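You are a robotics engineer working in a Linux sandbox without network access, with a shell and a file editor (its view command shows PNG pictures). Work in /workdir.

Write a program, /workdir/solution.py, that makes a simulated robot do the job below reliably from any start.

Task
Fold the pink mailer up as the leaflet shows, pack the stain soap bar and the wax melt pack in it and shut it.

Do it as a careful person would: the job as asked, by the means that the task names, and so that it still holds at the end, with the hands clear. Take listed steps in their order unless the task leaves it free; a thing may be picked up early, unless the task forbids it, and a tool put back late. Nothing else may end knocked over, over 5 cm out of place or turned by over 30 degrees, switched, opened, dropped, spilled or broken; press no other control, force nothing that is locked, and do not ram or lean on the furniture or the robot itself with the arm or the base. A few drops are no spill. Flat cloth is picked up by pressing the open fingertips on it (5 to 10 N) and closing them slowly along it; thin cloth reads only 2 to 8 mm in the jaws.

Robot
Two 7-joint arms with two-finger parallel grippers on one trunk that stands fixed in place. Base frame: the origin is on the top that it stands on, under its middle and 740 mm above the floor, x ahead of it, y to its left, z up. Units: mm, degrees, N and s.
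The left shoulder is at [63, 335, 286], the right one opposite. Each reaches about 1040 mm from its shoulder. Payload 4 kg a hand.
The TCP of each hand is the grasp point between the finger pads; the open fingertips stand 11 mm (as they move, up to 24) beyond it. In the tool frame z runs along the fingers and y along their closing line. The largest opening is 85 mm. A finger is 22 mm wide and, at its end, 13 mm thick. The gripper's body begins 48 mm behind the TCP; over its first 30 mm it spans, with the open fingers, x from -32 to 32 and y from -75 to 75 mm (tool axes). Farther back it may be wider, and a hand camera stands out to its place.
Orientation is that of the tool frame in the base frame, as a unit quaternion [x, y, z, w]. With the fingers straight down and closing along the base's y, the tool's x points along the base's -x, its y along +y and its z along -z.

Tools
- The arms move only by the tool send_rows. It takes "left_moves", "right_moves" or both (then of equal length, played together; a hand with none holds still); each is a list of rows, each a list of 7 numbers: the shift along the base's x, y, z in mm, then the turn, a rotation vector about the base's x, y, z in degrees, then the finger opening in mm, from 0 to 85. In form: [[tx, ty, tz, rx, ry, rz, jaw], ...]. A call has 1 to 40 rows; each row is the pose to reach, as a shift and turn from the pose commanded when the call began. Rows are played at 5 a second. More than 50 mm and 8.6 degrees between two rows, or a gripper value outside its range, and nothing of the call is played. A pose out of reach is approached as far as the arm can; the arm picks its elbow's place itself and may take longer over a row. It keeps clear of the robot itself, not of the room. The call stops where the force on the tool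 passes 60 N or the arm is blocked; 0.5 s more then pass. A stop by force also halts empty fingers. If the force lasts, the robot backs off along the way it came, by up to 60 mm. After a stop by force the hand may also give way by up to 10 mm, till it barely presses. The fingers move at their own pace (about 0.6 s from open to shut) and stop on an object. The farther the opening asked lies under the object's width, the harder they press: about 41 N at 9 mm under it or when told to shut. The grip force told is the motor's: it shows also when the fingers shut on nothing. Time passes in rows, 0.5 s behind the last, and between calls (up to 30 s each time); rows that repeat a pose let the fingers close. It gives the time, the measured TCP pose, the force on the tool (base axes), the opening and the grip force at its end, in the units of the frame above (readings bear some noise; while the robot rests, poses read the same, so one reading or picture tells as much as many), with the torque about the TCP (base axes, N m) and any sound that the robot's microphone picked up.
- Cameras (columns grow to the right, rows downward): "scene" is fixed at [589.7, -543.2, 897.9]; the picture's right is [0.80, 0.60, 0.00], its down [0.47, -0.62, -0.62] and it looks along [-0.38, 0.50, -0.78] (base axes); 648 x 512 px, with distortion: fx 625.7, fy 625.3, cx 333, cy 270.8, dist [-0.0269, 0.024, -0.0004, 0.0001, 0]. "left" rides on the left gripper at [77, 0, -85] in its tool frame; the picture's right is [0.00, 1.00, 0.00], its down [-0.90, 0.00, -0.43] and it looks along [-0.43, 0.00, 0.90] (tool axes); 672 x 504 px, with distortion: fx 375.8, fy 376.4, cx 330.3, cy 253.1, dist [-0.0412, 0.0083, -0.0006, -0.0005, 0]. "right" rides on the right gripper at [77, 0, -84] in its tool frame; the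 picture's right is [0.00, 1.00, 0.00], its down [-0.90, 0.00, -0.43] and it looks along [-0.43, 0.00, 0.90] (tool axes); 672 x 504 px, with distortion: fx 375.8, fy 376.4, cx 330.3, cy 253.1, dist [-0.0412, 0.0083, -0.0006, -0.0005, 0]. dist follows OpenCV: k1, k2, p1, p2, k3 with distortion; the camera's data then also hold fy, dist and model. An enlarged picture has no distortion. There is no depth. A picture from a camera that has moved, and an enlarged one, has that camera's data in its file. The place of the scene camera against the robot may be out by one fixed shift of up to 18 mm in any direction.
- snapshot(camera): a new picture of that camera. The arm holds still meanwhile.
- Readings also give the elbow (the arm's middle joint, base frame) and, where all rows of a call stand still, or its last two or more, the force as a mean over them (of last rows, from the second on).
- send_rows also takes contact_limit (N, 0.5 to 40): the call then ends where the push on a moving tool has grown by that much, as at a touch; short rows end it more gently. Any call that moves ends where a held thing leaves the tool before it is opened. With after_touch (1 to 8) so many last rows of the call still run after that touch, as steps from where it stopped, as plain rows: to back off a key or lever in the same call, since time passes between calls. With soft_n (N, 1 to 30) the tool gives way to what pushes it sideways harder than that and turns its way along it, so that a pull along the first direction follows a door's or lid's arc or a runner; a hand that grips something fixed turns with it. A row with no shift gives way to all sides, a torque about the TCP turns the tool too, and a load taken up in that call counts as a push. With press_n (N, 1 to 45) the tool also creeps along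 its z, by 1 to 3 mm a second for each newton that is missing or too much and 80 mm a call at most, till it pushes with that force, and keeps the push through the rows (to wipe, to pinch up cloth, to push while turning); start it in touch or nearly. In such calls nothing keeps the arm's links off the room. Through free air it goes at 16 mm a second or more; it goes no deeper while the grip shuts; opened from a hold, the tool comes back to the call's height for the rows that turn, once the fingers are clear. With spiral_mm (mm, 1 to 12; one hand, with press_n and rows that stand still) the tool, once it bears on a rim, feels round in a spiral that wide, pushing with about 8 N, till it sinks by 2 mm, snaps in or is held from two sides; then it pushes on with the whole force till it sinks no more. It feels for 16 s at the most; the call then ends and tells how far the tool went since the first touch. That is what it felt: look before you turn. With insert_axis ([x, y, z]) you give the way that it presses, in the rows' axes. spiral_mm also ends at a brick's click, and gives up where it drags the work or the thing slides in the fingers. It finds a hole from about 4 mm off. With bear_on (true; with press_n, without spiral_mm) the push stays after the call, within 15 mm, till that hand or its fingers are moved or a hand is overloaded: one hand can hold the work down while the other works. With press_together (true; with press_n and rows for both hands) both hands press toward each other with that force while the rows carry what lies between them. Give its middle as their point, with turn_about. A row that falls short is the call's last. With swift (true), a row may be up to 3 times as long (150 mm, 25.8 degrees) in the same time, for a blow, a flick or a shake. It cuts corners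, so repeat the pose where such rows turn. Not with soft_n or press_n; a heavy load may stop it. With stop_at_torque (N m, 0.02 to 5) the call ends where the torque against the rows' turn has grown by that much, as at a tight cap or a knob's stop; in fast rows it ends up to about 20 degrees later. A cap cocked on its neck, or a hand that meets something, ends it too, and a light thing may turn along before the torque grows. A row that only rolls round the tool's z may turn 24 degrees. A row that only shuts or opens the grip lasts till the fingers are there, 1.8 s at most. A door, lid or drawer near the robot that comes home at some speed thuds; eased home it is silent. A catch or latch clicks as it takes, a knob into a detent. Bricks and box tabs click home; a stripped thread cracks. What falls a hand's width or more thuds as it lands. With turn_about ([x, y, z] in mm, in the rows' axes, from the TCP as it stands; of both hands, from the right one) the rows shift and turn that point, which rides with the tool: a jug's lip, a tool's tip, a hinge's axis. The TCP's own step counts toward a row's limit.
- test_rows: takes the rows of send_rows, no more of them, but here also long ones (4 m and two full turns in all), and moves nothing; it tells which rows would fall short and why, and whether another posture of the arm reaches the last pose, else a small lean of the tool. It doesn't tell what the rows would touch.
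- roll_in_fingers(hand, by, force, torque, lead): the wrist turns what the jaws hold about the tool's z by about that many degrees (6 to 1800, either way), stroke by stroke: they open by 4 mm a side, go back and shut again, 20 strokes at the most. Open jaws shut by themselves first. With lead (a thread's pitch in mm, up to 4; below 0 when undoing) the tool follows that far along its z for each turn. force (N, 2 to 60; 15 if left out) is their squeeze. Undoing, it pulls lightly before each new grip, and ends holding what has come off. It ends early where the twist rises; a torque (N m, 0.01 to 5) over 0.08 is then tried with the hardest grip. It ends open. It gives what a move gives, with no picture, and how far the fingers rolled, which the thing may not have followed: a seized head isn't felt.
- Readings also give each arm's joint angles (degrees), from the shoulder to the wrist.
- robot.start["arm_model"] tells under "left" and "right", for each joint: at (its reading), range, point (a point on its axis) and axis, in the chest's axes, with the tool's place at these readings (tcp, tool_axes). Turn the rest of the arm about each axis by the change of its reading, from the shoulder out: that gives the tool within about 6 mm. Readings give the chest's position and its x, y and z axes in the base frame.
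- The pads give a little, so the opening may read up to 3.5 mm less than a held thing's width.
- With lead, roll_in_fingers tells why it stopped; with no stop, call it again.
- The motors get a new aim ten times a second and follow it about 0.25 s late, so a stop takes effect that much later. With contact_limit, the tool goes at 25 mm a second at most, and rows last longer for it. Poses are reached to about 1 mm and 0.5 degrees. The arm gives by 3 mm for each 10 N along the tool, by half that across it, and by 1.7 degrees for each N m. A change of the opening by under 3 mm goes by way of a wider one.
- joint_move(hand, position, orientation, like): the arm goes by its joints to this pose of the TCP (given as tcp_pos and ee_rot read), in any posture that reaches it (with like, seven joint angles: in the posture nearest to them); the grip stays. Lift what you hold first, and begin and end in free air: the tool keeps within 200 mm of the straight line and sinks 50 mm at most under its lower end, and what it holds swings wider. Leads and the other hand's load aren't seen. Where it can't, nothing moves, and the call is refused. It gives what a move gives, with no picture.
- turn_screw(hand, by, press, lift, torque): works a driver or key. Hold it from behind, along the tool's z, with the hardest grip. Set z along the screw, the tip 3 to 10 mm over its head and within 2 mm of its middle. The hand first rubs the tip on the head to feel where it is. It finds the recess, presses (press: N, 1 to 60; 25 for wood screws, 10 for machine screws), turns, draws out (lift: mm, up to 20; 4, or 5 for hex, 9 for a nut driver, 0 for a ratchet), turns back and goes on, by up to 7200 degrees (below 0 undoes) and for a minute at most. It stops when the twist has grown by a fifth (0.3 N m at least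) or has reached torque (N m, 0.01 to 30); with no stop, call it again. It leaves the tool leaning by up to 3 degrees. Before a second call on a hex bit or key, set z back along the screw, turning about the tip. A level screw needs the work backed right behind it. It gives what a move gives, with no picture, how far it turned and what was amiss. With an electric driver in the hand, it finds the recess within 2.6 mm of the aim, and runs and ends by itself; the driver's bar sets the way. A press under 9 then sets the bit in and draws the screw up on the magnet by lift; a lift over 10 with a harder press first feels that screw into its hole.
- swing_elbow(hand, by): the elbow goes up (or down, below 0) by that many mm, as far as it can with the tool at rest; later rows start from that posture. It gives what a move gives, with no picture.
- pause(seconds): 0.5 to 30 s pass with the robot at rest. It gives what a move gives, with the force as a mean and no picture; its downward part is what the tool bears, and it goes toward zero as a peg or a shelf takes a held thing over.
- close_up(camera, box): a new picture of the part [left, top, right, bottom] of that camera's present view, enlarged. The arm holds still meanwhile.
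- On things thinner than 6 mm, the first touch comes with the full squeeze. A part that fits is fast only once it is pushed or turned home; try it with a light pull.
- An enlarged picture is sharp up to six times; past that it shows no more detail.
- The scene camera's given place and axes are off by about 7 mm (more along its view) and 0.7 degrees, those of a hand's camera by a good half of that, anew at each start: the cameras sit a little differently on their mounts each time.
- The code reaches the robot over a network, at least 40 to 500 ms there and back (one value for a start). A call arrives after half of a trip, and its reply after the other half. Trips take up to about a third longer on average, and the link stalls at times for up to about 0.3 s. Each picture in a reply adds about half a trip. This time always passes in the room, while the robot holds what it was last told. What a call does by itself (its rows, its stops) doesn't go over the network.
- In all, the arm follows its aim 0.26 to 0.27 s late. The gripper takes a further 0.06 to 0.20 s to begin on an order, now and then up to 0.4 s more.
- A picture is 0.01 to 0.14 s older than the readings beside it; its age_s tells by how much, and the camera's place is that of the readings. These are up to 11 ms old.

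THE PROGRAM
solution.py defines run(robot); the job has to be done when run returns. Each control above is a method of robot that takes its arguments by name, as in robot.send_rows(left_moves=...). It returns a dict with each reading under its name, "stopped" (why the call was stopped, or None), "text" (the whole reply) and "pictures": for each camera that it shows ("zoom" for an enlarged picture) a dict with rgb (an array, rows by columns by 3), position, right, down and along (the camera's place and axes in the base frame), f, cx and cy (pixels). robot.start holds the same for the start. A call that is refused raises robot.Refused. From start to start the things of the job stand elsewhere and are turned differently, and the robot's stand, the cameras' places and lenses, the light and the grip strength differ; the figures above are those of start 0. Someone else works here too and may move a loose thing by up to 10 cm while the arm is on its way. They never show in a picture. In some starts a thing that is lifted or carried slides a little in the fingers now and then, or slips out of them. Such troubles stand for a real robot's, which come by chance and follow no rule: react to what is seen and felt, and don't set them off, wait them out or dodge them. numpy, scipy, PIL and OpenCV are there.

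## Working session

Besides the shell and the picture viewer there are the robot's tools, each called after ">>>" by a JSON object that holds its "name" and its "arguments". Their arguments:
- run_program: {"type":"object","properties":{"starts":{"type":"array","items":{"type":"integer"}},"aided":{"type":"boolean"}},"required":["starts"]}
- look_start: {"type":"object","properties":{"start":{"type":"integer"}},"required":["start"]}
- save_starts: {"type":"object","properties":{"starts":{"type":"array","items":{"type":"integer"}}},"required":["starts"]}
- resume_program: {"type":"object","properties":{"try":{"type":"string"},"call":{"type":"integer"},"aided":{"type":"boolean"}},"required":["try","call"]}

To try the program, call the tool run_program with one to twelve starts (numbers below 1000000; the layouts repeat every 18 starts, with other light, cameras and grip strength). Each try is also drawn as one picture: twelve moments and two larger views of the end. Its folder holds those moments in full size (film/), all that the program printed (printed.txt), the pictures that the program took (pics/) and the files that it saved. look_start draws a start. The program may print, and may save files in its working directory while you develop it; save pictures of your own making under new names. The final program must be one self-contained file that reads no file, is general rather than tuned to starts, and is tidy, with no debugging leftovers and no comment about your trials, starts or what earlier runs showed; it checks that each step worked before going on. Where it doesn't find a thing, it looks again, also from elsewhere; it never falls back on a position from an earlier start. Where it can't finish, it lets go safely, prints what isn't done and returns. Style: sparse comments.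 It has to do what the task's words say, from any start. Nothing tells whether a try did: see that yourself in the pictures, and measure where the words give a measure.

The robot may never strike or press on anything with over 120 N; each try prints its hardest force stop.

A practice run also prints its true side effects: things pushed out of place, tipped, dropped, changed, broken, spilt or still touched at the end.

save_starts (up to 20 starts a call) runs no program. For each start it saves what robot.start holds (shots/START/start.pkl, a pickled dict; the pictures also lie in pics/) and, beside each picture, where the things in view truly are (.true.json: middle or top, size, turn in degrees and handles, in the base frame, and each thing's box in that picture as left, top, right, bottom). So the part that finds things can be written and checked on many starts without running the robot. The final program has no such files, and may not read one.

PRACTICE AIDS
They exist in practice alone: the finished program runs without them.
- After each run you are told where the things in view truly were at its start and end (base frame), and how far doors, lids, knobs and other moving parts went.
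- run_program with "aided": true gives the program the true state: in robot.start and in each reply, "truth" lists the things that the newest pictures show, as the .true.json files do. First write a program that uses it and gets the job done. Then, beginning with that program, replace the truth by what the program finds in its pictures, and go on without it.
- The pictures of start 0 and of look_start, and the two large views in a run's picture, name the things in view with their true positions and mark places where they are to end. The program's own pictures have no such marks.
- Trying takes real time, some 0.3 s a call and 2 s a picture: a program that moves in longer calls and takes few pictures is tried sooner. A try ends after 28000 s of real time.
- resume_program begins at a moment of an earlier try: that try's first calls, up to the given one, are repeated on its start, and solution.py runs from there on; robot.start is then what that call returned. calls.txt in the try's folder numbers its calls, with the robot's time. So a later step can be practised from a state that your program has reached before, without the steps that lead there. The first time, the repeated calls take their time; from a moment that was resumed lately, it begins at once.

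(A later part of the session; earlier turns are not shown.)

```bash
cd /workdir; cat src/d_fold.py
```

```text
# ---------------------------------------------------------------- folding

LID_HINGE = np.array([0, 60, 63.5])
FLAP_HINGE = LID_HINGE + 115 * UP
LOOKOUT = tip(190, -25, 120, -90, (8, -10))
STRIP_HOLD = tip(182, 0, 3, -90, (8, -6))
FLOOR_HOLD = tip(45, -2, 3, -90, (12, -8))
INNER_HOLD = tip(40, 5, 3, -90, (2, -22))
BACK_HOLD = tip(55, 95, 3, 100, (12, 22))
BACK_CLEAR = tip(110, 120, 40, 100, (12, 22))
WALL_HOLD = tip(95, 0, 68, -90, (6, -25))
SEAT_HOLD = tip(91, 0, 68, -90, (6, -25))
CORNER_HOLD = tip(95, -35, 68, -90, (8, -30))


class Hand:
    """One hand at the mailer. Its poses are in the mailer's frame, with u counted toward the hand's own side."""

    def __init__(self, name, planner):
        self.name, self.side, self.planner, self.arms, self.mailer = name, SIGN[name], planner, planner.arms, planner.mailer
        self.other, self.hold, self.strain = None, None, np.zeros(3)

    def world(self, pose):
        return reachable(self.name, self.mailer.frame.place(pose, self.side))

    @property
    def aim(self):
        return self.mailer.frame.seen_from(self.arms.aim[self.name], self.side)

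    @property
    def pose(self):
        return self.mailer.frame.seen_from(self.arms.pose(self.name), self.side)

    @property
    def force(self):
        return self.arms.force(self.name) @ self.mailer.frame.axes * [self.side, 1, 1]

    def move(self, *poses, **options):
        trouble = self.arms.go({self.name: [self.world(p) for p in poses]}, **options)
        require(not trouble, f"the {self.name} hand was stopped ({trouble})")

    def travel(self, pose, height, **options):
        self.planner.travel(self.name, self.world(pose), height, **options)

    def grip(self, jaw):
        self.move(opened(self.aim, jaw), rest=1)

    def pinches(self):
        return 1.5 < self.pose[2] < 7

    def carries(self):
        return 43 < self.pose[2] < 57

    def bear(self, pose, force, height=100, pull=(0, 0)):
        """Comes down on the card at this pose and keeps pressing, and pulling along it by that many newtons."""
        press = dict(rest=2, press_n=force, bear_on=True, insert_axis=[0, 0, -1])
        if self.hold is pose:
            return
        if self.hold:
            self.lift()
        self.travel(raised(pose, 12), height)
        self.hold = pose
        self.move(raised(pose, -force / 4), step=7, rest=1)
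        require(self.force[2] > 5, f"the {self.name} hand missed what it was to hold down")
        self.move(self.aim, **press)
        missing = np.array(pull) + self.force[:2]
        if norm(missing) > 3:
            p, R, jaw = self.aim
            self.strain = np.array([*np.clip(0.75 * missing, -8, 8), 0])
            self.move((p + self.strain, R, jaw), step=3, **press)

    def lift(self, by=30):
        """Ends a hold and takes the hand's aim from where it then rests."""
        p, R, jaw = self.aim
        slack, self.strain, self.hold = (p - self.strain, R, jaw), np.zeros(3), None
        self.move(slack, raised(slack, 12), raised(slack, 14 + by), step=20, rest=1)
        self.arms.aim[self.name] = opened(self.arms.pose(self.name), jaw)


def table_poses(rows):
    return [tip(u, v, z, heading, lean) for u, v, z, heading, *lean in rows]


def lift_edge(hand, at, length, height, pushes):
    """Lifts a flat flap by pushing on its edge. at(d, z) puts the finger's face d out from its crease."""
    def arc(*steps):
        return [at((length - overlap * share) * cos(a), (length - overlap * share) * sin(a)) for a, share in steps]

    outward = at(1, 0)[0] - at(0, 0)[0]
    for wanted in pushes:
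        hand.travel(raised(at(length + 9, 0), 14), height)
        hand.move(at(length + 9, -3), at(length - 6, -3), step=6, rest=2)
        give, push = (hand.pose[0] - hand.aim[0]) @ outward, hand.force @ outward
        require(push > 2.5 and give < 14, "the finger did not meet the edge of the card")
        length += give - 6
        overlap = np.clip(wanted * give / push, 4, 17)
        hand.move(at(length - 0.7 * overlap, -3), *arc((0, 0.7), (3, 0.75), (8, 0.88), (14, 1), (22, 1)), step=6, rest=1)
        if hand.force @ outward > 2.5:
            break
        height = 30
    else:
        raise Failed("the finger slid off the edge of the card")
    hand.move(*arc((32, 0.95), (44, 0.8), (56, 0.55)), step=14)
    hand.move(at(length - 10, length), at(length + 6, length))


def push_over(hand, at, length, past):
    """Gets under a lifted flap and bends it past upright."""
    hand.travel(at(length + 6, 2), length)
    stroke = ((length - 8, 2), (length - 14, 10), (38, 24), (28, 34), (18, 31), (4, 28), (-past, 26))
    hand.move(*[at(d, z) for d, z in stroke], step=10, rest=1)
    hand.move(at(47, 40), at(47, 90))


def pinch_wall(hand, at, height, alone=False):
    """Shuts the fingers on a half raised wall so that it comes upright. at(d, z, jaw) puts them d out from its crease."""
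    hand.travel(at(14, 12, 70), height, alone=alone)
    hand.move(*[at(jaw / 5, 6 + jaw / 12, jaw) for jaw in (58, 46, 34, 22, 12, 6, 0)], rest=2)
    require(hand.pinches(), "a raised wall was not caught")


def front_edge(u, heading):
    return lambda d, z: tip(u, -59 - d, z, heading, shift=(0, 11))


def front_pinch(heading, above=4):
    return lambda d, z, jaw: tip(30, -59 - d, z + above, heading, jaw=jaw)


def tilted(grip, a):
    """The grip on the front wall when the floor is swung up by this angle about the back crease."""
    r = np.interp(a, [80, 93], [118, 113])
    pose = swung(grip, np.array([0, -59, 1.5]), [-np.interp(a, [95, 150], [0, 32]), 0, 0])
    return pose[0] + [0, 118 - r * cos(a), r * sin(a)], *pose[1:]


def tilt_floor(hand):
    """Creases the back wall: the other hand pins it while the floor is swung up by the pinched front wall."""
    def card(a):
        centres, radii = hand.mailer.balls(hand.mailer.per_panel({"front": 90, "back": a}, 0 * hand.mailer.state))
        return hand.mailer.frame.world(swung((centres, np.eye(3), 0), np.array([0, 59, 1.5]), [-a, 0, 0])[0]), radii

    grip = hand.aim
    hand.other.bear(BACK_HOLD, 22, 60)
    hand.move(*[tilted(grip, a) for a in (*range(8, 81, 8), 87, 93)])
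    hand.other.lift(8)
    hand.other.move(BACK_CLEAR)
    swept = joined(*[joined(card(a), arm_balls(hand.name, hand.world(tilted(grip, a)))) for a in range(0, 141, 20)])
    hand.planner.make_way(hand.other.name, swept, card(93), 60)
    hand.move(*[tilted(grip, a) for a in (*range(100, 141, 5), 133, 126, 118, 110, 102, 94, 86, *range(78, 0, -8), 0)])


def overbend_back(hand):
    """Pushes the standing lid forward and the back wall far over, so that it rests upright."""
    def at(u, v, z, lean=0):
        return tip(u, v, z, -90, (0, lean))

    angle = min(hand.mailer["back"], 90)
    edge = 59 + 234 * cos(angle), 234 * sin(angle)
    hand.travel(at(65, edge[0] + 30, edge[1] + 25), 270)
    hand.move(at(65, edge[0] + 30, edge[1] - 22))
    hand.move(*[at(a, 70 + 234 * cos(b), 234 * sin(b) - 28) for a, b in np.linspace((65, angle), (40, 92), 5)],
              at(20, -15, 180, 18), at(20, -15, 110, 20), step=15)
    hand.move(at(20, 12, 45, 20), step=15)
    hand.move(at(20, 16, 31, 20), step=8, rest=1)
    hand.move(at(20, 12, 45, 20), at(20, -15, 110, 20), at(20, 0, 180, 18), at(20, 70, 200, 10), at(40, 100, 225), at(40, 100, 260))


def overbend_front(hand):
    at = front_edge(-20, -90)
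    hand.travel(at(60, 20), 280)
    hand.move(at(48, 22), at(29, 38), at(3, 46), *[at(50 * cos(a), 3 + 50 * sin(a)) for a in (105, 120, 135, 150, 160)], step=12, rest=1)
    hand.move(*[at(50 * cos(a), 3 + 50 * sin(a)) for a in (135, 110, 85)], at(16, 90))


def fold_ears(hand):
    hand.travel(tip(180, 20, 90, 0, (24, -16)), 90)
    hand.move(*table_poses([(178, 60, 50, 0, 31, -23), (168, 95, 16, 0, 35, -24), (148, 92, 16, 0, 35, -24)]))
    hand.move(*table_poses([(148, 52, 15, -15, 30, -22), (130, 33, 15, -65, 27, -22), (109, 20, 15, -90, 24, -21),
                            (89, 17, 14, -90, 10, -21), (76, 20, 13, -90, 2, -22)]), step=12, rest=1)
    hand.move(tip(66, -8, 14, -90, (2, -16)), step=7)
    hand.move(*table_poses([(66, -12, 85, -90, 2, -16), (146, -116, 85, -90, 12, -6), (144, -112, 14, -90, 14, -10)]))
    hand.move(*table_poses([(143, -88, 14, -90, 17, -19), (140, -60, 14, -90, 20, -24), (130, -36, 14, -90, 25, -17), (110, -20, 14, -95, 24, -10),
                            (90, -17, 13, -115, 14, -4), (75, -22, 13, -130, 5, 4)]), step=12, rest=1)
    hand.move(tip(68, 6, 14, -110, (4, -12)), step=7)
    hand.move(*table_poses([(68, -8, 85, -90, 4, -16), (150, -30, 90, -90, 10, -10)]))


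def flatten_ears(hand):
    """Presses both ears against their walls, so that they rest square."""
    sweep = ((146, 25), (108, 25), (85, 22), (68, 26), (56, 35), (52, 44.5))
    hand.travel(tip(146, 25, 32, -90, (8, -24)), 100)
    for way, lean in ((1, -24), (-1, 0)):
        path = [tip(u, way * v, 32, -90, (8, lean)) for u, v in sweep]
        hand.move(*path, step=10, rest=1)
        hand.move(*path[-2::-1], step=16)
    hand.move(tip(170, -20, 90))


def clamp_walls(hand):
    """Presses on both ears and draws them together, which holds the front and the back wall upright."""
    def at(z, jaw, v=0):
        return tip(105, v, z, 0, (10, 0), jaw)

    hand.travel(at(95, 85, -20), 95)
    hand.move(at(84, 85))
    hand.move(at(72, 85), *[at(z, jaw) for z, jaw in zip(np.linspace(69, 53, 9), range(80, 35, -5))], step=5, rest=1)


def side_arc(radius, rise, angles, lean=0, jaw=0):
    return [tip(98 + radius * cos(a), 0, rise + radius * sin(a), lean=(lean, 0), jaw=jaw) for a in angles]


def crease_side(hand):
    """Breaks the three creases of a side one by one; it ends half raised in the fingers."""
    def at(d, z):
        return tip(168 + d, 0, z, 180, (0, -3), shift=(-11, 0))

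    if hand.mailer[hand.name + " inner"] < 12:
        lift_edge(hand, at, 60, 100, (13, 16))
    push_over(hand, at, 60, 6)
    pinch_wall(hand, lambda d, z, jaw: tip(168 + d, 0, z, jaw=jaw), 80)
    hand.move(*side_arc(70, 6, (10, 20, 30, 45, 60, 75, 90)), *side_arc(74, 2, [72], 18), step=10)
    hand.grip(10)
    hand.move(*side_arc(60.5, 2, [72], 18, 10), step=5)
    hand.grip(0)
    hand.move(*side_arc(61, 2, [60], 10), *side_arc(62, 2, (45, 30, 20, 10, 4)), step=8)
    hand.move(tip(159.5, 0, 6, lean=(-14, 0)), tip(157.5, 0, 6, lean=(-28, 0)), step=3, rest=2)
    hand.move(tip(161, 0, 6, lean=(-14, 0)), tip(162, 0, 7), step=5)
    require(hand.pinches(), "a side slid out of the fingers")
    hand.move(*side_arc(64, 2, (12, 20, 35, 48, 56)), step=8)


def free_side(hand):
    hand.move(*side_arc(66, 3, (68, 80, 90)), step=8)
    hand.move(tip(98, 0, 70, jaw=25), rest=1)
    hand.move(tip(104, 0, 100, jaw=35), tip(110, 0, 145, jaw=35), tip(215, 0, 135, -90, (20, -5), 55))


def roll_side(hand):
    """Rolls a creased side over the ears between the open fingers and draws its tabs into their slots."""
    def outer_finger(u, z, jaw, lean=0):
        return tip(u, 0, z, -90, (lean, -lean / 4), jaw, (jaw / 2, 0))

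    hand.move(outer_finger(240, 120, 55, 20), outer_finger(235, 44, 55, 35))
    hand.move(*[outer_finger(u, z, 55, 35) for u, z in ((170, 42), (137, 42), (124, 49), (111, 54), (101, 55))], step=12)
    hand.move(*[outer_finger(100.5, *row) for row in ((55, 50, 20), (55, 48, 10), (52, 46), (42, 42), (30, 37), (20, 35), (17, 33))], step=6)
    hand.move(tip(88, 0, 17, jaw=24), tip(91, 0, 17, jaw=12), tip(94, 0, 17), step=2, rest=3)
    for z in (7, 2, -2, -6):
        if "click" not in hand.arms.heard and hand.force[2] < 39:
            hand.move(tip(min(hand.aim[0][0] + 0.4 * max(hand.force[0], 0), 98), 0, z), step=3, rest=2)
    hand.move(tip(94, 0, 8, jaw=26), rest=1)
    hand.move(tip(94, 0, 85, jaw=26))


def wing_grip(wing, jaw=0, back=0):
    pose = tip(122, 60, 141 + back, 0, (15, 0))
    return opened(swung(swung(pose, np.array([87.5, 60, 0]), [0, 0, -wing]), LID_HINGE, [4, 0, 0]), jaw)


def fold_wing(hand):
    hand.travel(wing_grip(0, 50, 35), 200)
    hand.move(wing_grip(0, 50))
    hand.grip(0)
    require(hand.pinches(), "a wing of the lid was not caught")
    hand.move(*map(wing_grip, range(8, 105, 8)), rest=1)
    hand.move(*map(wing_grip, range(96, 63, -8)))
    hand.grip(24)
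    hand.move(wing_grip(64, 24, 45))


def flap_grip(lid, flap, jaw=0, back=0):
    pose = tip(45, 60, 208 + back, 0, (15, 0))
    return opened(swung(swung(pose, FLAP_HINGE, [flap, 0, 0]), LID_HINGE, [lid, 0, 0]), jaw)


def fold_flap(hand):
    hand.travel(flap_grip(4, 0, 70, 45), 250)
    hand.move(flap_grip(4, 0, 70))
    hand.grip(0)
    require(hand.pinches(), "the tuck flap was not caught")
    hand.move(*[flap_grip(4 - 29 * t, 95 * t) for t in np.linspace(0, 1, 10)[1:]], rest=1)
    hand.move(*[flap_grip(-25 + 52 * t, 95 - 48 * t) for t in np.linspace(0, 1, 7)[1:]], rest=1)
    hand.grip(30)
    hand.move(flap_grip(22, 44, 30, 45))
    hand.travel(tip(190, 0, 200, -125, (30, -8)), 200)


def corner_hold(lid, u, along, back=0):
    """Open fingers across the crease between lid and wing."""
    return swung(tip(u, 56 + back, 63.5 + along, -125, (40, 0), 50), LID_HINGE, [lid, 0, 0])


def ridge_hold(lid, flap, back=0):
    """Open fingers across the crease between lid and tuck flap."""
    half, reach = 90 - flap / 2, 42 - (flap - 56) * 0.177
    jaw, depth = 2 * (reach * sin(half) + 1.5 * cos(half)), reach * cos(half) - 1.5 * sin(half) + 1
    pose = tip(12 + back * 0.4, 60, 179.5 - depth + back, 0, (22, 0), jaw)
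    return swung(swung(pose, FLAP_HINGE, [-half, 0, 0]), LID_HINGE, [lid, 0, 0])


def together(hands, poses, **options):
    trouble = hands[0].arms.go({hand.name: [hand.world(p) for p in poses] for hand in hands}, **options)
    require(not trouble, f"the hands were stopped ({trouble})")


def tuck_wings(hands):
    """Both hands press the wings in and tip the lid till the wings are between the side walls."""
    for hand in hands:
        hand.travel(corner_hold(12, 170, 90, 15), 140)
    together(hands, [corner_hold(12, 115, 86, 16)])
    together(hands, [corner_hold(11, 92, 86, 8), corner_hold(11, 72, 85, 2)]
             + [corner_hold(lid, 71, 87 - lid / 10) for lid in (16, 22, 28, 34, 39, 44, 49, 54)] + [corner_hold(54, 86, 80)], step=8)


def tuck_flap(hand):
    """This hand curls the flap in behind the front wall; the other backs the box up and then presses the lid down."""
    def on_lid(v, z):
        return tip(58, v, z, 90, (10, 5))

    def behind(u, v, z):
        return tip(u, v, z, 90, (0, 8), 85)

    other = hand.other
    hand.move(corner_hold(54, 100, 82, 22), corner_hold(54, 140, 86, 50))
    hand.travel(ridge_hold(50, 56, 35), 200)
    hand.move(ridge_hold(50, 56), step=8)
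    other.move(corner_hold(54, 100, 82, 22), corner_hold(54, 160, 86, 60))
    other.travel(behind(40, 85, 110), 150)
    other.move(behind(22, 85, 46), behind(20, 73, 44))
    for angles in ((62, 70, 78, 86), (94, 102, 110, 118)):
        hand.move(*[ridge_hold(50, flap) for flap in angles], rest=2)
    hand.move(*[ridge_hold(lid, 118) for lid in (52, 55, 58, 61, 64, 66)], rest=1)
    other.move(behind(22, 80, 105), on_lid(50, 112), on_lid(10, 112), rest=1)
    other.move(on_lid(10, 90), step=6)
    hand.move(opened(ridge_hold(66, 118, 10), 45), opened(ridge_hold(66, 118, 55), 45))
    other.move(on_lid(6, 75), on_lid(5, 60), step=4, rest=2)
    other.lift(60)


def in_slot(side, z, lean, jaw=0):
    """Fingers that hold a pack over one half of the floor, the knuckles leaning clear of the side wall."""
    return opened(tip(31 * side, 2, z, -90, (-7 * side, -lean), 50), jaw)


# The stages of each step: whether its leading hand works, the poses that stretch that arm most, and where the other hand is meanwhile.
EAR_POSES = table_poses([(180, 20, 90, 0, 24, -16), (168, 95, 16, 0, 35, -24), (148, 52, 15, -15, 30, -22), (130, 33, 15, -65, 27, -22),
                         (144, -112, 14, -90, 14, -10), (143, -88, 14, -90, 17, -19), (140, -60, 14, -90, 20, -24), (75, -22, 13, -130, 5, 4)])
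CREASE_POSES = table_poses([(248, 0, 0, 180, 0, -3), (173, 0, 26, 180, 0, -3), (158, 0, 6, -90, -28, 0), (161, 0, 6, -90, 0, 0)])
ROLL_POSES = table_poses([(215, 0, 135, -90, 20, -5), (212, 0, 60, -90, 35, -9), (140, 0, 60, -90, 35, -9), (77, 0, 70, -90, 35, -9), (94, 0, 7, -90, 0, 0)])
WING_POSES = [LOOKOUT, in_slot(1, 14, 18), wing_grip(0, 50, 35), wing_grip(0), wing_grip(104)]
CORNER_POSES = [LOOKOUT, corner_hold(12, 170, 90, 15), corner_hold(11, 72, 85), corner_hold(54, 71, 80), corner_hold(54, 160, 86, 60)]
STAGES = {
    "back": [(True, [tilted(front_pinch(180)(0, 6, 0), a) for a in (0, 48, 93)], BACK_HOLD),
             (True, [tilted(front_pinch(180)(0, 6, 0), a) for a in (93, 116, 140)], tip(260, 120, 150, 100)), (False, [BACK_CLEAR], tip(30, 53, 126, 180))],
    "walls": [(True, table_poses([(20, 16, 31, -90, 0, 20), (65, 223, 170, -90, 0, 0), (65, 223, 246, -90, 0, 0), (20, -15, 180, -90, 0, 18),
                                  (-20, -130, 20, -90, 0, 0)]), STRIP_HOLD)],
    "ears": [(leading, [*EAR_POSES, LOOKOUT], STRIP_HOLD) for leading in (True, False)],
    "sides": [(True, CREASE_POSES, FLOOR_HOLD), (True, ROLL_POSES, tip(105, 0, 55, 0, (10, 0))),
              (False, CREASE_POSES, INNER_HOLD), (False, [*ROLL_POSES, tip(52, 45, 32, -90, (8, -24))], WALL_HOLD)],
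    "wings": [(leading, WING_POSES, CORNER_HOLD) for leading in (True, False)],
    "flap": [(True, [flap_grip(4, 0, 70, 45), flap_grip(4, 0), flap_grip(-25, 95), flap_grip(27, 47), flap_grip(22, 44, 30, 45)], CORNER_HOLD)],
    "corners": [(leading, CORNER_POSES, corner_hold(30, 71, 84)) for leading in (True, False)],
    "tuck": [(True, [ridge_hold(50, 56, 35), ridge_hold(50, 118)], tip(20, 73, 44, 90, (0, 8), 85)),
             (True, [ridge_hold(66, 118), ridge_hold(66, 118, 55)], tip(58, 10, 90, 90, (10, 5))),
             (False, [tip(40, 85, 126, 90, (0, 8), 85)], ridge_hold(50, 56))]}

# The places that the mailer is brought to: the steps done there, its shapes there, and the points that must be over the table.
TRAY = {"front": 86, "back": 86, "ear": 90, "outer": 90, "top": 92, "inner": 88}
STATIONS = {"tilt": (["back"], [{"front": 90, "back": a} for a in (0, 10, 20, 35, 55)], [(60, 20), (-60, 20)]),
            "walls": (["walls"], [{"front": 90, "back": 55}, {"front": 55, "back": 90}], [(200, -10), (-200, -10)]),
            "ears": (["ears"], [{"front": 75, "back": 72}], [(200, -10), (-200, -10)]),
            "sides": (["sides"], [{"front": 75, "back": 72}], [(230, -10), (-230, -10)]),
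            "bend": (["wings", "flap"], [TRAY], [(95, -35), (-95, -35)]),
            "shut": (["corners", "tuck"], [TRAY], [(95, -35), (-95, -35)])}
```

```bash
cd /workdir; cat src/e_job.py | head -330
```

```text
# ---------------------------------------------------------------- the job

IN_FRONT = np.array([300, 0, 90])
AROUND = [(560, 330), (80, 520), (120, 150), (380, 680)]
GOOD_DOUBT = np.r_[10, 10, 12, 0, 0, 0, 0]


def apart(a, b):
    """How far two places differ, a degree counting as three mm."""
    difference = (np.asarray(a) - b)[..., :3]
    return norm(difference[..., :2]) + 3 * np.abs(wrap(difference[..., 2]))


class Job:
    def __init__(self, robot):
        self.arms, self.eyes = Arms(robot), Eyes()
        self.mailer = Thing("pink mailer", "pink", mailer_panels(), 3)
        self.goods = [block("stain soap bar", "green", 85, 50, 19), block("wax melt pack", "purple", 90, 50, 20)]
        self.planner = Planner(self.arms, [self.mailer, *self.goods])
        self.hands = left, right = [Hand(name, self.planner) for name in HANDS]
        left.other, right.other = right, left
        self.stations, self.swept, self.carrier, self.creased, self.packed = {}, NOTHING, None, set(), []
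        self.front_plans, self.traction, self.shunned, self.unpinched = [], 0.7, NOTHING, 0

    # ------------------------------------------------------------ looking

    def picture(self, camera):
        shot = self.arms.call("snapshot", camera=camera)["pictures"][camera]
        return Picture(camera, shot, joined(STAND, *map(self.arms.body, HANDS)))

    def watch(self, hands, spot, height=300, roll=None):
        """Takes the best placed of these hands to where its camera looks down on this spot."""
        def wish(x, y, z, heading, turned):
            miss = vec(x, y) - (0.35 * z - 45)[:, None] * vec(cos(heading), sin(heading)) - spot[:2]
            return norm(miss) ** 2 / 40 + (z - height) ** 2 / 8 + (0 if roll is None else (turned - roll) ** 2 / 5)

        alone, standing = len(hands) > 1, self.planner.standing()
        goals = [(*self.planner.free_pose(h, wish, standing if alone else joined(standing, self.arms.body(OTHER[h]))), h) for h in hands]
        goal, _, hand = min(goals, key=lambda option: option[1])
        self.planner.travel(hand, goal, goal[0][2], alone=alone)

    def survey(self):
        """Maps the room, finds the three things, and finds from the flat mailer how the cameras sit."""
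        def scan(hand):
            pictures.append(self.picture(hand))
            p, R, jaw = self.arms.aim[hand]
            steps = [(p + shift * R[:, 1], R, jaw) for shift in (50, -50)]
            self.arms.go({hand: [max(steps, key=lambda pose: self.planner.spare(hand, pose, self.arms.body(OTHER[hand])))]}, rest=1)
            clouds.append((stereo(pictures[-1], self.picture(hand)), pictures[-1].position))

        clouds, visited = [(NOTHING[0], UP)], joined(*map(self.arms.body, HANDS))
        self.planner.room = Room(clouds, visited)
        for spots in ([None, *AROUND[:2]], AROUND[::-1]):
            pictures = []
            for spot in spots:
                for hand in HANDS:
                    if spot:
                        self.watch([hand], np.array(spot) * [1, SIGN[hand]], 320)
                    scan(hand)
                pictures.append(self.picture("scene"))
                self.planner.room = Room(clouds, visited)
            self.eyes.spot(self.mailer, pictures)
            middle = self.mailer.frame.world(vec(0, 50, 0))
            for hand in sorted(HANDS, key=lambda h: SIGN[h] * middle[1]):
                waiting = self.arms.aim[hand]
                for roll in (100, 0, -100):
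                    self.watch([hand], middle, 290, roll * SIGN[hand])
                    scan(hand)
                self.planner.travel(hand, waiting, 290)
            self.eyes.spot(self.mailer, pictures)
            if self.eyes.refine(self.mailer, pictures, np.r_[20, 20, 5, 0 * self.mailer.state[3:]], True)[0] > 0.8:
                break
        else:
            raise Failed("the pink mailer was not found")
        for good in self.goods:
            if not self.find(good, pictures):
                self.seek(good)
        self.planner.room = Room(clouds, visited, joined(*[thing.balls() for thing in self.planner.things]))

    def find(self, good, pictures, nearby=False):
        if nearby:
            self.eyes.match(good, pictures, GOOD_DOUBT)
        else:
            self.eyes.spot(good, pictures)
        share, doubt = self.eyes.refine(good, [picture for picture in pictures if self.eyes.shows(picture, good)], GOOD_DOUBT)
        return share > 0.5 and doubt[:2].max() < 4

    def seek(self, good):
        """Looks for a good from above where it was last, and then all around."""
        for spot in [good.state[:2].copy(), *[np.array([x, s * y]) for x, y in AROUND for s in (1, -1)]]:
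            self.watch(HANDS, spot, 240)
            pictures = [self.picture(camera) for camera in CAMERAS]
            if any(self.find(good, some) for some in (pictures, pictures[:1], pictures[1:2])):
                return
        raise Failed(f"the {good.name} was not found")

    def look(self, folds=()):
        """Finds the mailer again. folds are the angles that the last step should have left."""
        mailer, folds = self.mailer, dict(folds)
        before, expected = mailer.state, mailer.per_panel(folds, mailer.state)
        springy = {panel: 3 for panel in ("front", "back", "lid", "flap", "left wing", "right wing") if mailer[panel]}
        doubt = mailer.per_panel({**springy, **dict.fromkeys(folds, 12)}, np.r_[8, 8, 3, 0 * before[3:]])
        folded, moved = np.r_[1.5, 1.5, 0.5, np.maximum(1.5 * doubt, 7 * (before != 0))[3:]], np.r_[40, 40, 10, doubt[3:]]
        for attempt in range(4):
            pictures, fits = [self.picture(camera) for camera in CAMERAS], []
            for spreads in ([doubt], [folded], [moved, doubt]):
                mailer.state = expected
                for spread in spreads:
                    self.eyes.match(mailer, pictures, spread, before)
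                fits.append((*self.eyes.refine(mailer, pictures, np.maximum(doubt, spread)), mailer.state))
                if fits[-1][0] > 0.85:
                    break
            share, left, mailer.state = max(fits, key=lambda fit: fit[0])
            if share > 0.74 - 0.04 * attempt and left[:2].max() < 2:
                return pictures
            free = [hand for hand in self.hands if not hand.hold and self.arms.state[hand.name + "_grasp_force"] < 5 and hand.pose[0][2] > 80]
            if attempt and free:
                self.watch([free[attempt % len(free)].name], mailer.frame.origin, 280)
        raise Failed("the pink mailer was not recognised")

    # ------------------------------------------------------------ placing the mailer

    def card(self, *shapes):
        flat = 0 * self.mailer.state
        return thinned((np.array([self.mailer.outline(self.mailer.per_panel(shape, flat)) for shape in shapes]), np.array(5.0)), 28)

    def loose_goods(self):
        return joined(NOTHING, *[good.balls() for good in self.goods if good not in self.packed])

    def roles(self, places, step):
        """The cost of a step at these places with either hand leading."""
        return np.array([sum(self.planner.strain(places, hand if leading else OTHER[hand], poses, hold) for leading, poses, hold in STAGES[step])
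                         for hand in HANDS])

    def leader(self, step, place=None):
        return self.hands[self.roles([self.mailer.state[:3] if place is None else place], step).argmin()]

    def station_cost(self, name):
        steps, shapes, rests = STATIONS[name]
        card = self.card(*shapes)
        return lambda places: self.planner.crowding(places, card, rests) + sum(self.roles(places, step).min(0) for step in steps)

    def plan_front(self, tolerable=500):
        """Where and with which hand the front wall is lifted, the finger's poses at its edge, and the other hand's hold."""
        def place_cost(places):
            frames = Frame(*columns(places))
            pinches = [planner.spare(hand, frames.place(stacked([front_pinch(heading)(d, 6, jaw) for d, jaw in ((14, 70), (0, 0))]), SIGN[hand])).min(-1)
                       for hand, heading in product(HANDS, (0, 180))]
            way = np.max([planner.crowding(here + (places - here) * share, blank, rests) for share in (0.3, 0.6, 1)], 0)
            way_out = gap((frames.world(wall[0]) + vec([[0], [60], [120]], 0, 0)[:, None], wall[1]), STAND).min(0)
            return (squeeze(np.max(pinches, 0)) + planner.crowding(places, wall, rests) + squeeze(way_out)
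                    + 3 * np.maximum(way - planner.crowding([here], blank, rests), 0) + 0.8 * apart(places, here))

        def hands_cost(hand, points):
            heading, u, hold_u, hold_heading, *lean = points[:, 3:].T
            frames, at = Frame(*points[:, :3].T), front_edge(u, heading)
            first, last = (frames.place(at(*spot), hand.side) for spot in ((70, 0), (-16, 26)))
            hold = frames.place(tip(hold_u, 25, 3, hold_heading, lean), -hand.side)
            spares = [planner.spare(hand.name, first), planner.spare(hand.name, last), *[planner.spare(hand.other.name, raised(hold, up)) for up in (0, 60)]]
            return (squeeze(np.array(spares)).sum(0) + 3 * squeeze(between(arm_balls(hand.name, last), arm_balls(hand.other.name, hold)), 12)
                    + 10 * squeeze(20 - np.abs(np.abs(u) - 50), 0) + (u + hold_u) ** 2 / 60 + norm(vec(*lean)) ** 2 / 8
                    + squeeze(planner.room.support(first[0]), 10) / 10)

        planner, here, rests = self.planner, self.mailer.state[:3], [(0, 25)]
        blank, wall = self.card({}), self.card({"front": 60}, {"front": 110})
        wall = tuple(part[wall[0][:, 2] > 10] for part in wall)
        options = grid((-90, 90), (-40, 40), [0], (80, -100), (-12, 12), [12])
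        for shifts, earlier in (([0], []), (range(-300, 301, 50), self.front_plans)):
            places = here + grid(shifts, shifts, shifts) * [1, 1, 0.35]
            starts = earlier + [[*place, *option] for place in places[place_cost(places).argsort()[:150]] for option in options]
            spread = np.r_[np.array([25, 25, 8]) * (len(shifts) > 1), 0, 15, 20, 35, 6, 5]
            plans = [(*search(lambda x: place_cost(x[:, :3]) + hands_cost(hand, x), starts, spread, 14), hand) for hand in self.hands]
            (*place, heading, u, hold_u, hold_heading, lean_u, lean_v), least, hand = min(plans, key=lambda plan: plan[1])
            if least < tolerable:
                break
        self.front_plans = [plan[0] for plan in plans]
        return np.array(place), hand, front_edge(u, heading), tip(hold_u, 25, 3, hold_heading, (lean_u, lean_v))

    def plan_carry(self, start, station, shape, avoid):
        """The hand, the heading of its pinch on the front wall, and the mailer's way to this station."""
        goal, plans = self.stations[station], []
        wanted = self.carrier or (self.leader("back", goal), 180)
        for hand, heading in [wanted, *[option for option in product(self.hands, (180, 0)) if option != wanted]]:
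            at = front_pinch(heading)
            path, cost = self.planner.slide(hand.name, at(0, 6, 0), start, goal, self.card({**shape, "front": 90}), avoid)
            if self.carrier != (hand, heading):
                cost += squeeze(self.planner.spare(hand.name, Frame(*start).place(at(14, 12, 70), hand.side)))
            plans.append((cost + 200 * bool(plans), hand, heading, path))
            if plans[0][0] < 300:
                break
        return min(plans, key=lambda plan: plan[0])[1:]

    def plan(self):
        """Chooses the stations, and notes what the card and the hands will sweep on the way."""
        def best_place(near, *names):
            places = np.r_[grid(range(230, 480, 35), range(-400, 401, 40), range(20, 170, 18)), [near]]
            return search(lambda x: sum(costs[name](x) for name in names) + 0.7 * apart(x, near), places, (20, 25, 8), 14, 40, 5)[0]

        costs = {name: self.station_cost(name) for name in STATIONS}
        bench = IN_FRONT
        for names in (["walls", "ears", "sides"], ["tilt"], ["bend", "shut"]):
            shared = best_place(bench, *names)
            for name in names:
                self.stations[name] = shared if costs[name]([shared]) < 100 or len(names) == 1 else best_place(shared, name)
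            bench = self.stations["sides"]
        start, bodies = self.plan_front()[0], [self.mailer.balls()]
        for (name, (steps, shapes, _)), shape in zip(STATIONS.items(), ({}, {"back": 55}, {"back": 72}, {"back": 72}, TRAY, TRAY)):
            hand, heading, path = self.plan_carry(start, name, shape, NOTHING)
            frames, start, card = Frame(*columns(path)), self.stations[name], self.card(shape)
            bodies += [(frames.world(card[0]), card[1]), hand_balls(frames.place(front_pinch(heading)(14, 6, 70), hand.side))]
            poses = stacked([pose for step in steps for _, poses, hold in STAGES[step] for pose in (*poses, hold)])
            bodies += [hand_balls(Frame(*start).place(poses, side)) for side in (1, -1)]
        self.swept = joined(*map(thinned, bodies))

    def plan_drag(self, path):
        """For each hand the spot of the flat mailer that it presses on along this path, leaning away where its shoulder is near."""
        spots = np.r_[grid((-60, 0, 60), range(-60, 241, 60)), grid((-180, -120, 120, 180), [0]), grid((-105, 105), (90, 190))]
        u, v, heading = np.array([[*spot, heading] for spot in spots for heading in range(0, 360, 45)]).T
        frames, costs, grips = Frame(*columns(path)), [], []
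        for hand in HANDS:
            away = vec(u, v) - Frame(*path[len(path) // 2]).local(SHOULDER[hand])[:2]
            lean = np.clip((350 - norm(away)) / 5.4, 0, 22)
            grips.append(tip(u, v, 3, heading, away.T * lean / norm(away)))
            poses = frames.place(grips[-1])
            costs.append((squeeze(self.planner.spare(hand, poses, self.shunned), 32) + squeeze(self.planner.room.support(poses[0]))).max(0)
                         + lean + np.abs(wrap(path[0, 2] + heading - bearing(self.arms.aim[hand][1][:, 0]))) / 10)
        costs = costs[0][:, None] + costs[1] + squeeze(norm(vec(u, v)[:, None] - vec(u, v)), 230) / 20
        pairs = np.unravel_index(costs.ravel().argsort()[:2500], costs.shape)
        arms = [arm_balls(hand, Frame(*columns(path[::7])).place((p[k], R[k], 0))) for hand, (p, R, _), k in zip(HANDS, grips, pairs)]
        best = (costs[pairs] + squeeze(between(*arms), 35).max(0)).argmin()
        return {hand: (p[k[best]], R[k[best]], 0) for hand, (p, R, _), k in zip(HANDS, grips, pairs)}

    def drag(self, goal):
        """Draws the flat mailer toward this place under two fingertips, allowing for their slipping on it."""
        here = self.mailer.state[:3].copy()
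        way = np.r_[goal[:2] - here[:2], wrap(goal[2] - here[2])]
        path = here + way * np.linspace(0, min(1 / self.traction, 150 / apart(goal, here)), 8)[:, None]
        grips = self.plan_drag(path)
        for hand, grip in grips.items():
            self.planner.travel(hand, raised(self.mailer.frame.place(grip), 10), 100, alone=hand == "left")
        paths = {hand: [reachable(hand, Frame(*place).place(raised(grip, -7))) for place in path] for hand, grip in grips.items()}
        trouble = self.arms.go({hand: poses[:1] for hand, poses in paths.items()}, step=6, rest=1) or self.arms.go(paths, step=7, rest=1)
        if trouble:
            self.shunned = joined(self.shunned, (np.array([self.arms.pose(hand)[0] for hand in HANDS]), np.full(2, -30.0)))
        require(not self.arms.go({hand: [reachable(hand, raised(self.arms.aim[hand], 105))] for hand in HANDS}), "the hands could not be lifted")
        self.mailer.state[:3] = here + (path[-1] - here) * (0.25 if trouble else 0.8 * self.traction)
        self.look()
        self.traction = np.clip(apart(self.mailer.state[:3], here) / apart(path[-1], here), 0.25, 0.7)

    def take(self, hand, heading):
        """Pinches the front wall with this hand."""
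        if self.carrier != (hand, heading):
            self.release()
            self.end_holds(90)
            pinch_wall(hand, front_pinch(heading, 22 if self.packed else 4), 100, alone=True)
            self.carrier, self.unpinched = (hand, heading), self.mailer["front"]
            self.look({"front": 90})

    def release(self):
        if self.carrier:
            hand, self.carrier = self.carrier[0], None
            hand.grip(85)
            hand.move(raised(hand.aim, 90))
            self.look({"front": self.unpinched})

    def end_holds(self, height):
        for hand in self.hands:
            if hand.hold:
                hand.lift(height)

    def bring(self, station):
        """Carries the mailer to this station by its front wall, unless it is nearly there."""
        cost = self.station_cost(station)([self.mailer.state[:3], self.stations[station]])
        if cost[0] < cost[1] + 150 and apart(self.mailer.state[:3], self.stations[station]) < (20 if self.carrier else 60):
            return
        shape = {panel: self.mailer[panel] for panel in list(self.mailer.index)[1:]}
        hand, heading, path = self.plan_carry(self.mailer.state[:3], station, shape, self.loose_goods())
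        self.take(hand, heading)
        path += (self.mailer.state[:3] - path[0]) * np.linspace(1, 0, len(path))[:, None]
        poses, card = Frame(*path.T).place(hand.aim, hand.side), self.card(shape)
        swept = [arm_balls(hand.name, raised(opened(poses, 85), up)) for up in (0, 90)] + [(Frame(*columns(path)).world(card[0]), card[1])]
        self.planner.make_way(hand.other.name, joined(*map(thinned, swept)))
        trouble = self.arms.go({hand.name: unstacked(reachable(hand.name, poses))}, step=40)
        self.mailer.state[:3] = min(path, key=lambda place: norm(Frame(*place).place(front_pinch(heading)(0, 6, 0), hand.side)[0] - self.arms.pose(hand.name)[0]))
        require(not trouble and hand.pinches(), "the mailer was lost on its way")
        self.look()

    # ------------------------------------------------------------ moving the goods

    def grasp_costs(self, places, grips, avoid):
        poses = opened(Frame(*columns(places)).place(grips), 78)
        return np.array([squeeze(self.planner.spare(hand, poses, avoid)) + squeeze(self.planner.spare(hand, raised(poses, 55), avoid))
                         + norm(poses[0] - SHOULDER[hand]) / 5 for hand in HANDS])

    def plan_grasp(self, good, box=None):
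        """The cost, the hand, its grip in the good's frame and its lean; with the box's state, for a grip that can be lowered into it."""
        way, lean, aside = grid((0, 180), *((range(-30, 36, 5), (-8, 0, 8)) if box is None else (range(10, 26, 5), [0]))).T
        grips = tip(0, 0, 9 + np.abs(aside) / 3, way, (lean * cos(way), aside), 50)
        avoid = joined(self.planner.standing(good, self.mailer), self.mailer.balls(box))
        costs = self.grasp_costs(good.state[:3], grips, tuple(part[avoid[0][:, 2] > 8] for part in avoid)) + (lean - 18) ** 2 / 10 + aside ** 2
        h, k = np.unravel_index(costs.argmin(), costs.shape)
        return costs[h, k], self.hands[h], (grips[0][k], grips[1][k], 0), lean[k]

    def pick(self, good, packing):
        for _ in range(3):
            _, hand, grip, lean = self.plan_grasp(good, self.mailer.state if packing else None)
            planned, above = good.state.copy(), opened(raised(good.frame.place(grip), 55), 78)
            self.planner.travel(hand.name, above, 90, alone=True)
            if not self.find(good, [self.picture(hand.name)], nearby=True):
                good.state = planned
                self.seek(good)
            elif apart(good.state, planned) < 40:
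                break
        else:
            raise Failed(f"the {good.name} did not stay in its place")
        pose = hand.mailer.frame.seen_from(opened(good.frame.place(grip), 78), hand.side)
        hand.move(raised(pose, 40))
        hand.move(pose, step=5, contact_limit=10)
        hand.grip(0)
        hand.move(raised(hand.aim, 35), carrying=True)
        require(hand.carries(), f"the {good.name} was not caught")
        return hand, grip, lean

    def park(self, good):
        """Sets a good down out of the way, where it can be picked up for packing."""
        def cost(places):
            down = self.grasp_costs(places, stacked([grip]), standing)[HANDS.index(hand.name), :, 0]
            up = self.grasp_costs(places, later, joined(others, tray)).min((0, 2))
            near = gap((vec(*places.T[:2], 10)[:, None], np.array([50.0])), joined(self.swept, others))
            return down + up + 2 * squeeze(near, 45) + self.planner.crowding(places, shape, [(45, 45), (-45, -45), (45, -45), (-45, 45)]) + norm(places[:, :2] - good.state[:2]) / 4
```

```bash
cd /workdir; cat src/e_job.py | tail -n +331
```

```text
        hand, grip, _ = self.pick(good, False)
        standing, others = self.planner.standing(good), self.planner.standing(good, self.mailer)
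        tray, shape = self.mailer.balls(self.finished_tray()), good.balls(np.r_[0, 0, 0, good.state[3:]])
        later = tip(0, 0, 9, np.array([0, 180]), (np.array([18, -18]), 0), 50)
        place = search(cost, grid(range(0, 600, 50), range(-700, 701, 50), range(0, 360, 60)), (30, 30, 25))[0]
        pose = Frame(*place).place(grip)
        self.planner.travel(hand.name, raised(pose, 30), 50, good, alone=True)
        good.state[:3] = place
        self.set_down(hand, hand.mailer.frame.seen_from(raised(pose, -1), hand.side), 75, 55)
        require(self.find(good, [self.picture(hand.name), self.picture("scene")], nearby=True), f"the {good.name} was lost")

    def set_down(self, hand, pose, jaw, then_up):
        require(hand.carries(), "a good slid out of the fingers")
        hand.move(raised(pose, 26), carrying=True)
        self.arms.go({hand.name: [hand.world(pose)]}, step=5, rest=1, carrying=True, contact_limit=12)
        hand.grip(jaw)
        hand.move(raised(hand.aim, then_up))

    def finished_tray(self):
        return self.mailer.per_panel(TRAY, np.r_[self.stations["bend"], 0 * self.mailer.state[3:]])

    def clear(self, good):
        if gap(good.balls(), self.swept) < 8 or self.plan_grasp(good, self.finished_tray())[0] > 500:
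            self.park(good)

    def inside(self, good):
        u, v, _ = self.mailer.frame.local(good.frame.origin)
        return abs(u) < 80 and abs(v) < 50

    def pack(self, good):
        if self.inside(good):
            return
        if self.plan_grasp(good, self.mailer.state)[0] > 700:
            self.park(good)
        hand, _, lean = self.pick(good, True)
        side = -np.sign(self.mailer.frame.local(self.packed[0].frame.origin)[0]) * hand.side if self.packed else 1
        hand.travel(in_slot(side, 105, lean), 100, load=good, alone=True)
        good.state[:3] = *hand.world(in_slot(side, 14, 0))[0][:2], self.mailer.state[2] + 90
        self.look()
        hand.move(in_slot(side, 105, lean), carrying=True)
        self.set_down(hand, in_slot(side, 14, lean), 57, 100)
        require(self.find(good, self.look(), nearby=True) and self.inside(good), f"the {good.name} is not in the mailer")

    # ------------------------------------------------------------ the leaflet's steps

    def raise_front(self):
        for tolerable in (500, *range(150, 800, 40)):
            place, hand, at, hold = self.plan_front(tolerable)
            if apart(place, self.mailer.state[:3]) > 1:
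                self.drag(place)
                continue
            hand.other.travel(raised(hold, 60), 120, alone=True)
            hand.travel(at(90, 80), 120)
            self.look()
            if apart(place, self.mailer.state[:3]) < 25:
                place = self.mailer.state[:3].copy()
                hand.other.bear(hold, 35, 0, (0, -8))
                self.look()
                if apart(place, self.mailer.state[:3]) < 20:
                    break
                hand.other.lift(90)
        else:
            raise Failed("the mailer could not be put where its front wall is in reach")
        if self.mailer["front"] < 12:
            lift_edge(hand, at, 62, 0, (16, 19))
        push_over(hand, at, 62, 16)
        hand.other.lift(90)

    def raise_back(self):
        for _ in range(2):
            self.bring("tilt")
            self.take(self.leader("back"), 180)
        tilt_floor(self.carrier[0])

    def hold_strip(self, hand):
        """This hand holds its side's strip down; the other lets go and looks on."""
        if self.carrier and self.carrier[0] is hand:
            self.hold_strip(hand.other)
        if not hand.hold:
            hand.bear(STRIP_HOLD, 38, 120)
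            self.release()
            if hand.other.hold:
                hand.other.lift()
            hand.other.travel(LOOKOUT, 100)
            self.look()

    def square_walls(self):
        self.bring("walls")
        hand = self.leader("walls")
        self.hold_strip(hand.other)
        if self.mailer["back"] < 66:
            overbend_back(hand)
        overbend_front(hand)
        hand.travel(LOOKOUT, 100)

    def turn_ears(self, hand):
        self.bring("ears")
        self.hold_strip(hand.other)
        fold_ears(hand)
        hand.travel(LOOKOUT, 100)

    def first_side(self, hand):
        if hand not in self.creased:
            self.bring("sides")
            if self.carrier:
                self.hold_strip(self.carrier[0].other)
            hand.other.bear(FLOOR_HOLD, 35, pull=(-6, 0))
            if hand.hold:
                hand.lift()
            hand.travel(LOOKOUT, 100)
            self.look()
            crease_side(hand)
            self.creased.add(hand)
            hand.other.lift(90)
            self.look({f"{hand.name} outer": 45, f"{hand.name} top": 45, f"{hand.name} inner": 8})
            clamp_walls(hand.other)
            self.look({"front": 88, "back": 88})
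            free_side(hand)
        else:
            hand.travel(tip(215, 0, 135, -90, (20, -5), 55), 135)
            clamp_walls(hand.other)
        self.lock_side(hand)
        hand.other.lift(50)
        hand.other.travel(LOOKOUT, 100)

    def second_side(self, hand):
        if hand not in self.creased:
            hand.other.bear(WALL_HOLD, 32, 85)
            flatten_ears(hand)
            hand.other.bear(INNER_HOLD, 35, 85, (-6, 0))
            hand.travel(LOOKOUT, 100)
            self.look({f"{hand.name} {wall} ear": 90 for wall in ("front", "back")})
            crease_side(hand)
            self.creased.add(hand)
            free_side(hand)
        else:
            hand.travel(tip(215, 0, 135, -90, (20, -5), 55), 135)
        hand.other.bear(WALL_HOLD, 25, 85)
        self.lock_side(hand)
        self.end_holds(60)
        for each in self.hands:
            each.travel(LOOKOUT, 100)

    def lock_side(self, hand):
        self.look({f"{hand.name} outer": 45, f"{hand.name} top": 28, f"{hand.name} inner": 22})
        self.arms.heard = ""
        roll_side(hand)
        self.look({f"{hand.name} {panel}": TRAY[panel.split()[-1]] for panel in ("outer", "top", "inner", "front ear", "back ear")})
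        require(self.mailer[hand.name + " outer"] > 80, "a side sprang open")
        hand.bear(SEAT_HOLD, 36, 85)
        require("click" in self.arms.heard, "the tabs of a side did not click home")

    def place_tray(self, station):
        self.bring(station)
        self.release()

    def hold_corner(self, hand):
        if not hand.hold:
            if hand.other.hold:
                hand.other.lift(50)
            hand.other.travel(raised(LOOKOUT, 60), 100, alone=True)
            hand.bear(CORNER_HOLD, 25)
            self.look()

    def bend_wing(self, hand):
        self.hold_corner(hand.other)
        fold_wing(hand)
        hand.move(raised(LOOKOUT, 80))

    def bend_flap(self, hand):
        self.hold_corner(hand.other)
        fold_flap(hand)
        hand.other.lift(50)
        hand.other.move(tip(170, -45, 120, -90, (8, -20)))

    def shut(self):
        tuck_wings(self.hands)
        self.look({"lid": 52, "wing": 88})
        tuck_flap(self.leader("tuck"))
        for hand in self.hands:
            hand.travel(raised(LOOKOUT, 40), 160)
        self.arms.call("pause", seconds=3)

    # ------------------------------------------------------------ the whole

    def let_go(self):
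        """Opens the fingers where they hold something and draws both hands up."""
        self.carrier = None
        for hand in HANDS:
            p, R, jaw = self.arms.pose(hand)
            if jaw > 40 and self.arms.state[hand + "_grasp_force"] > 5 and self.planner.room.support(p) > 30:
                self.arms.go({hand: [(p * [1, 1, 0] + 20 * UP, R, 0)]}, step=5, carrying=True, contact_limit=8)
                p, R, jaw = self.arms.pose(hand)
            jaw = min(jaw + 20, 85) if jaw > 1.5 else 0
            self.arms.go({hand: [(p, R, jaw)]}, rest=1)
            back = p - 40 * R[:, 2], R, jaw
            self.arms.go({hand: [reachable(hand, pose) for pose in (back, raised(back, max(120 - back[0][2], 0)))]}, step=15)
            self.arms.aim[hand] = opened(self.arms.pose(hand), jaw)
        for hand in self.hands:
            hand.hold, hand.strain = None, np.zeros(3)

    def fold(self, step, folds, slack, *args):
        """Repeats a step till its panels stand within slack of these angles."""
        for _ in range(3):
            try:
                step(*args)
                self.look(folds)
                if all(self.mailer[panel] > angle - slack for panel, angle in folds.items()):
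                    return
                trouble = Failed("the card sprang back")
            except Failed as failure:
                trouble = failure
                self.let_go()
                self.look({panel: (self.mailer[panel] + angle) / 2 for panel, angle in folds.items()})
        raise trouble

    def handle(self, step, good):
        for tries_left in (3, 2, 1, 0):
            try:
                return step(good)
            except Failed:
                if not tries_left:
                    raise
                self.let_go()
                self.look()
                self.seek(good)

    def steps(self):
        """Does the job, and names each part before it begins."""
        yield "finding the things"
        self.survey()
        self.plan()
        yield "making room for the mailer"
        for good in self.goods:
            self.handle(self.clear, good)
        yield "raising the front and the back wall"
        self.fold(self.raise_front, {"front": 52}, 16)
        self.fold(self.raise_back, {"back": 55}, 17)
        self.fold(self.square_walls, {"front": 75, "back": 75}, 11)
        yield "turning the ears in"
        first = self.leader("walls")
        for hand in (first, first.other):
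            self.fold(self.turn_ears, {f"{hand.name} {wall} ear": 68 for wall in ("front", "back")}, 22, hand)
        yield "rolling the side walls"
        first = self.leader("sides", self.stations["sides"])
        for step, hand in ((self.first_side, first), (self.second_side, first.other)):
            self.fold(step, {f"{hand.name} outer": 90, "front": 86, "back": 86}, 12, hand)
        yield "packing the goods"
        self.fold(self.place_tray, {}, 0, "bend")
        for good in self.goods:
            self.handle(self.pack, good)
            self.packed.append(good)
            self.planner.things.remove(good)
        yield "folding the wings and the tuck flap"
        self.fold(self.place_tray, {}, 0, "bend")
        last = self.leader("flap")
        for hand in (last.other, last):
            self.fold(self.bend_wing, {f"{hand.name} wing": 51}, 20, hand)
        self.fold(self.bend_flap, {"flap": 47, "lid": 7}, 20, last)
        yield "shutting the lid"
        self.fold(self.place_tray, {}, 0, "shut")
        self.fold(self.shut, {"lid": 90, "flap": 88, "back": 90}, 8)


def run(robot):
    job, part = Job(robot), None
    try:
        for part in job.steps():
            print(part)
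        print("The mailer is packed and shut.")
    except (Failed, robot.Refused) as trouble:
        job.let_go()
        print(f"Not done from {part} on: {trouble}.")
```

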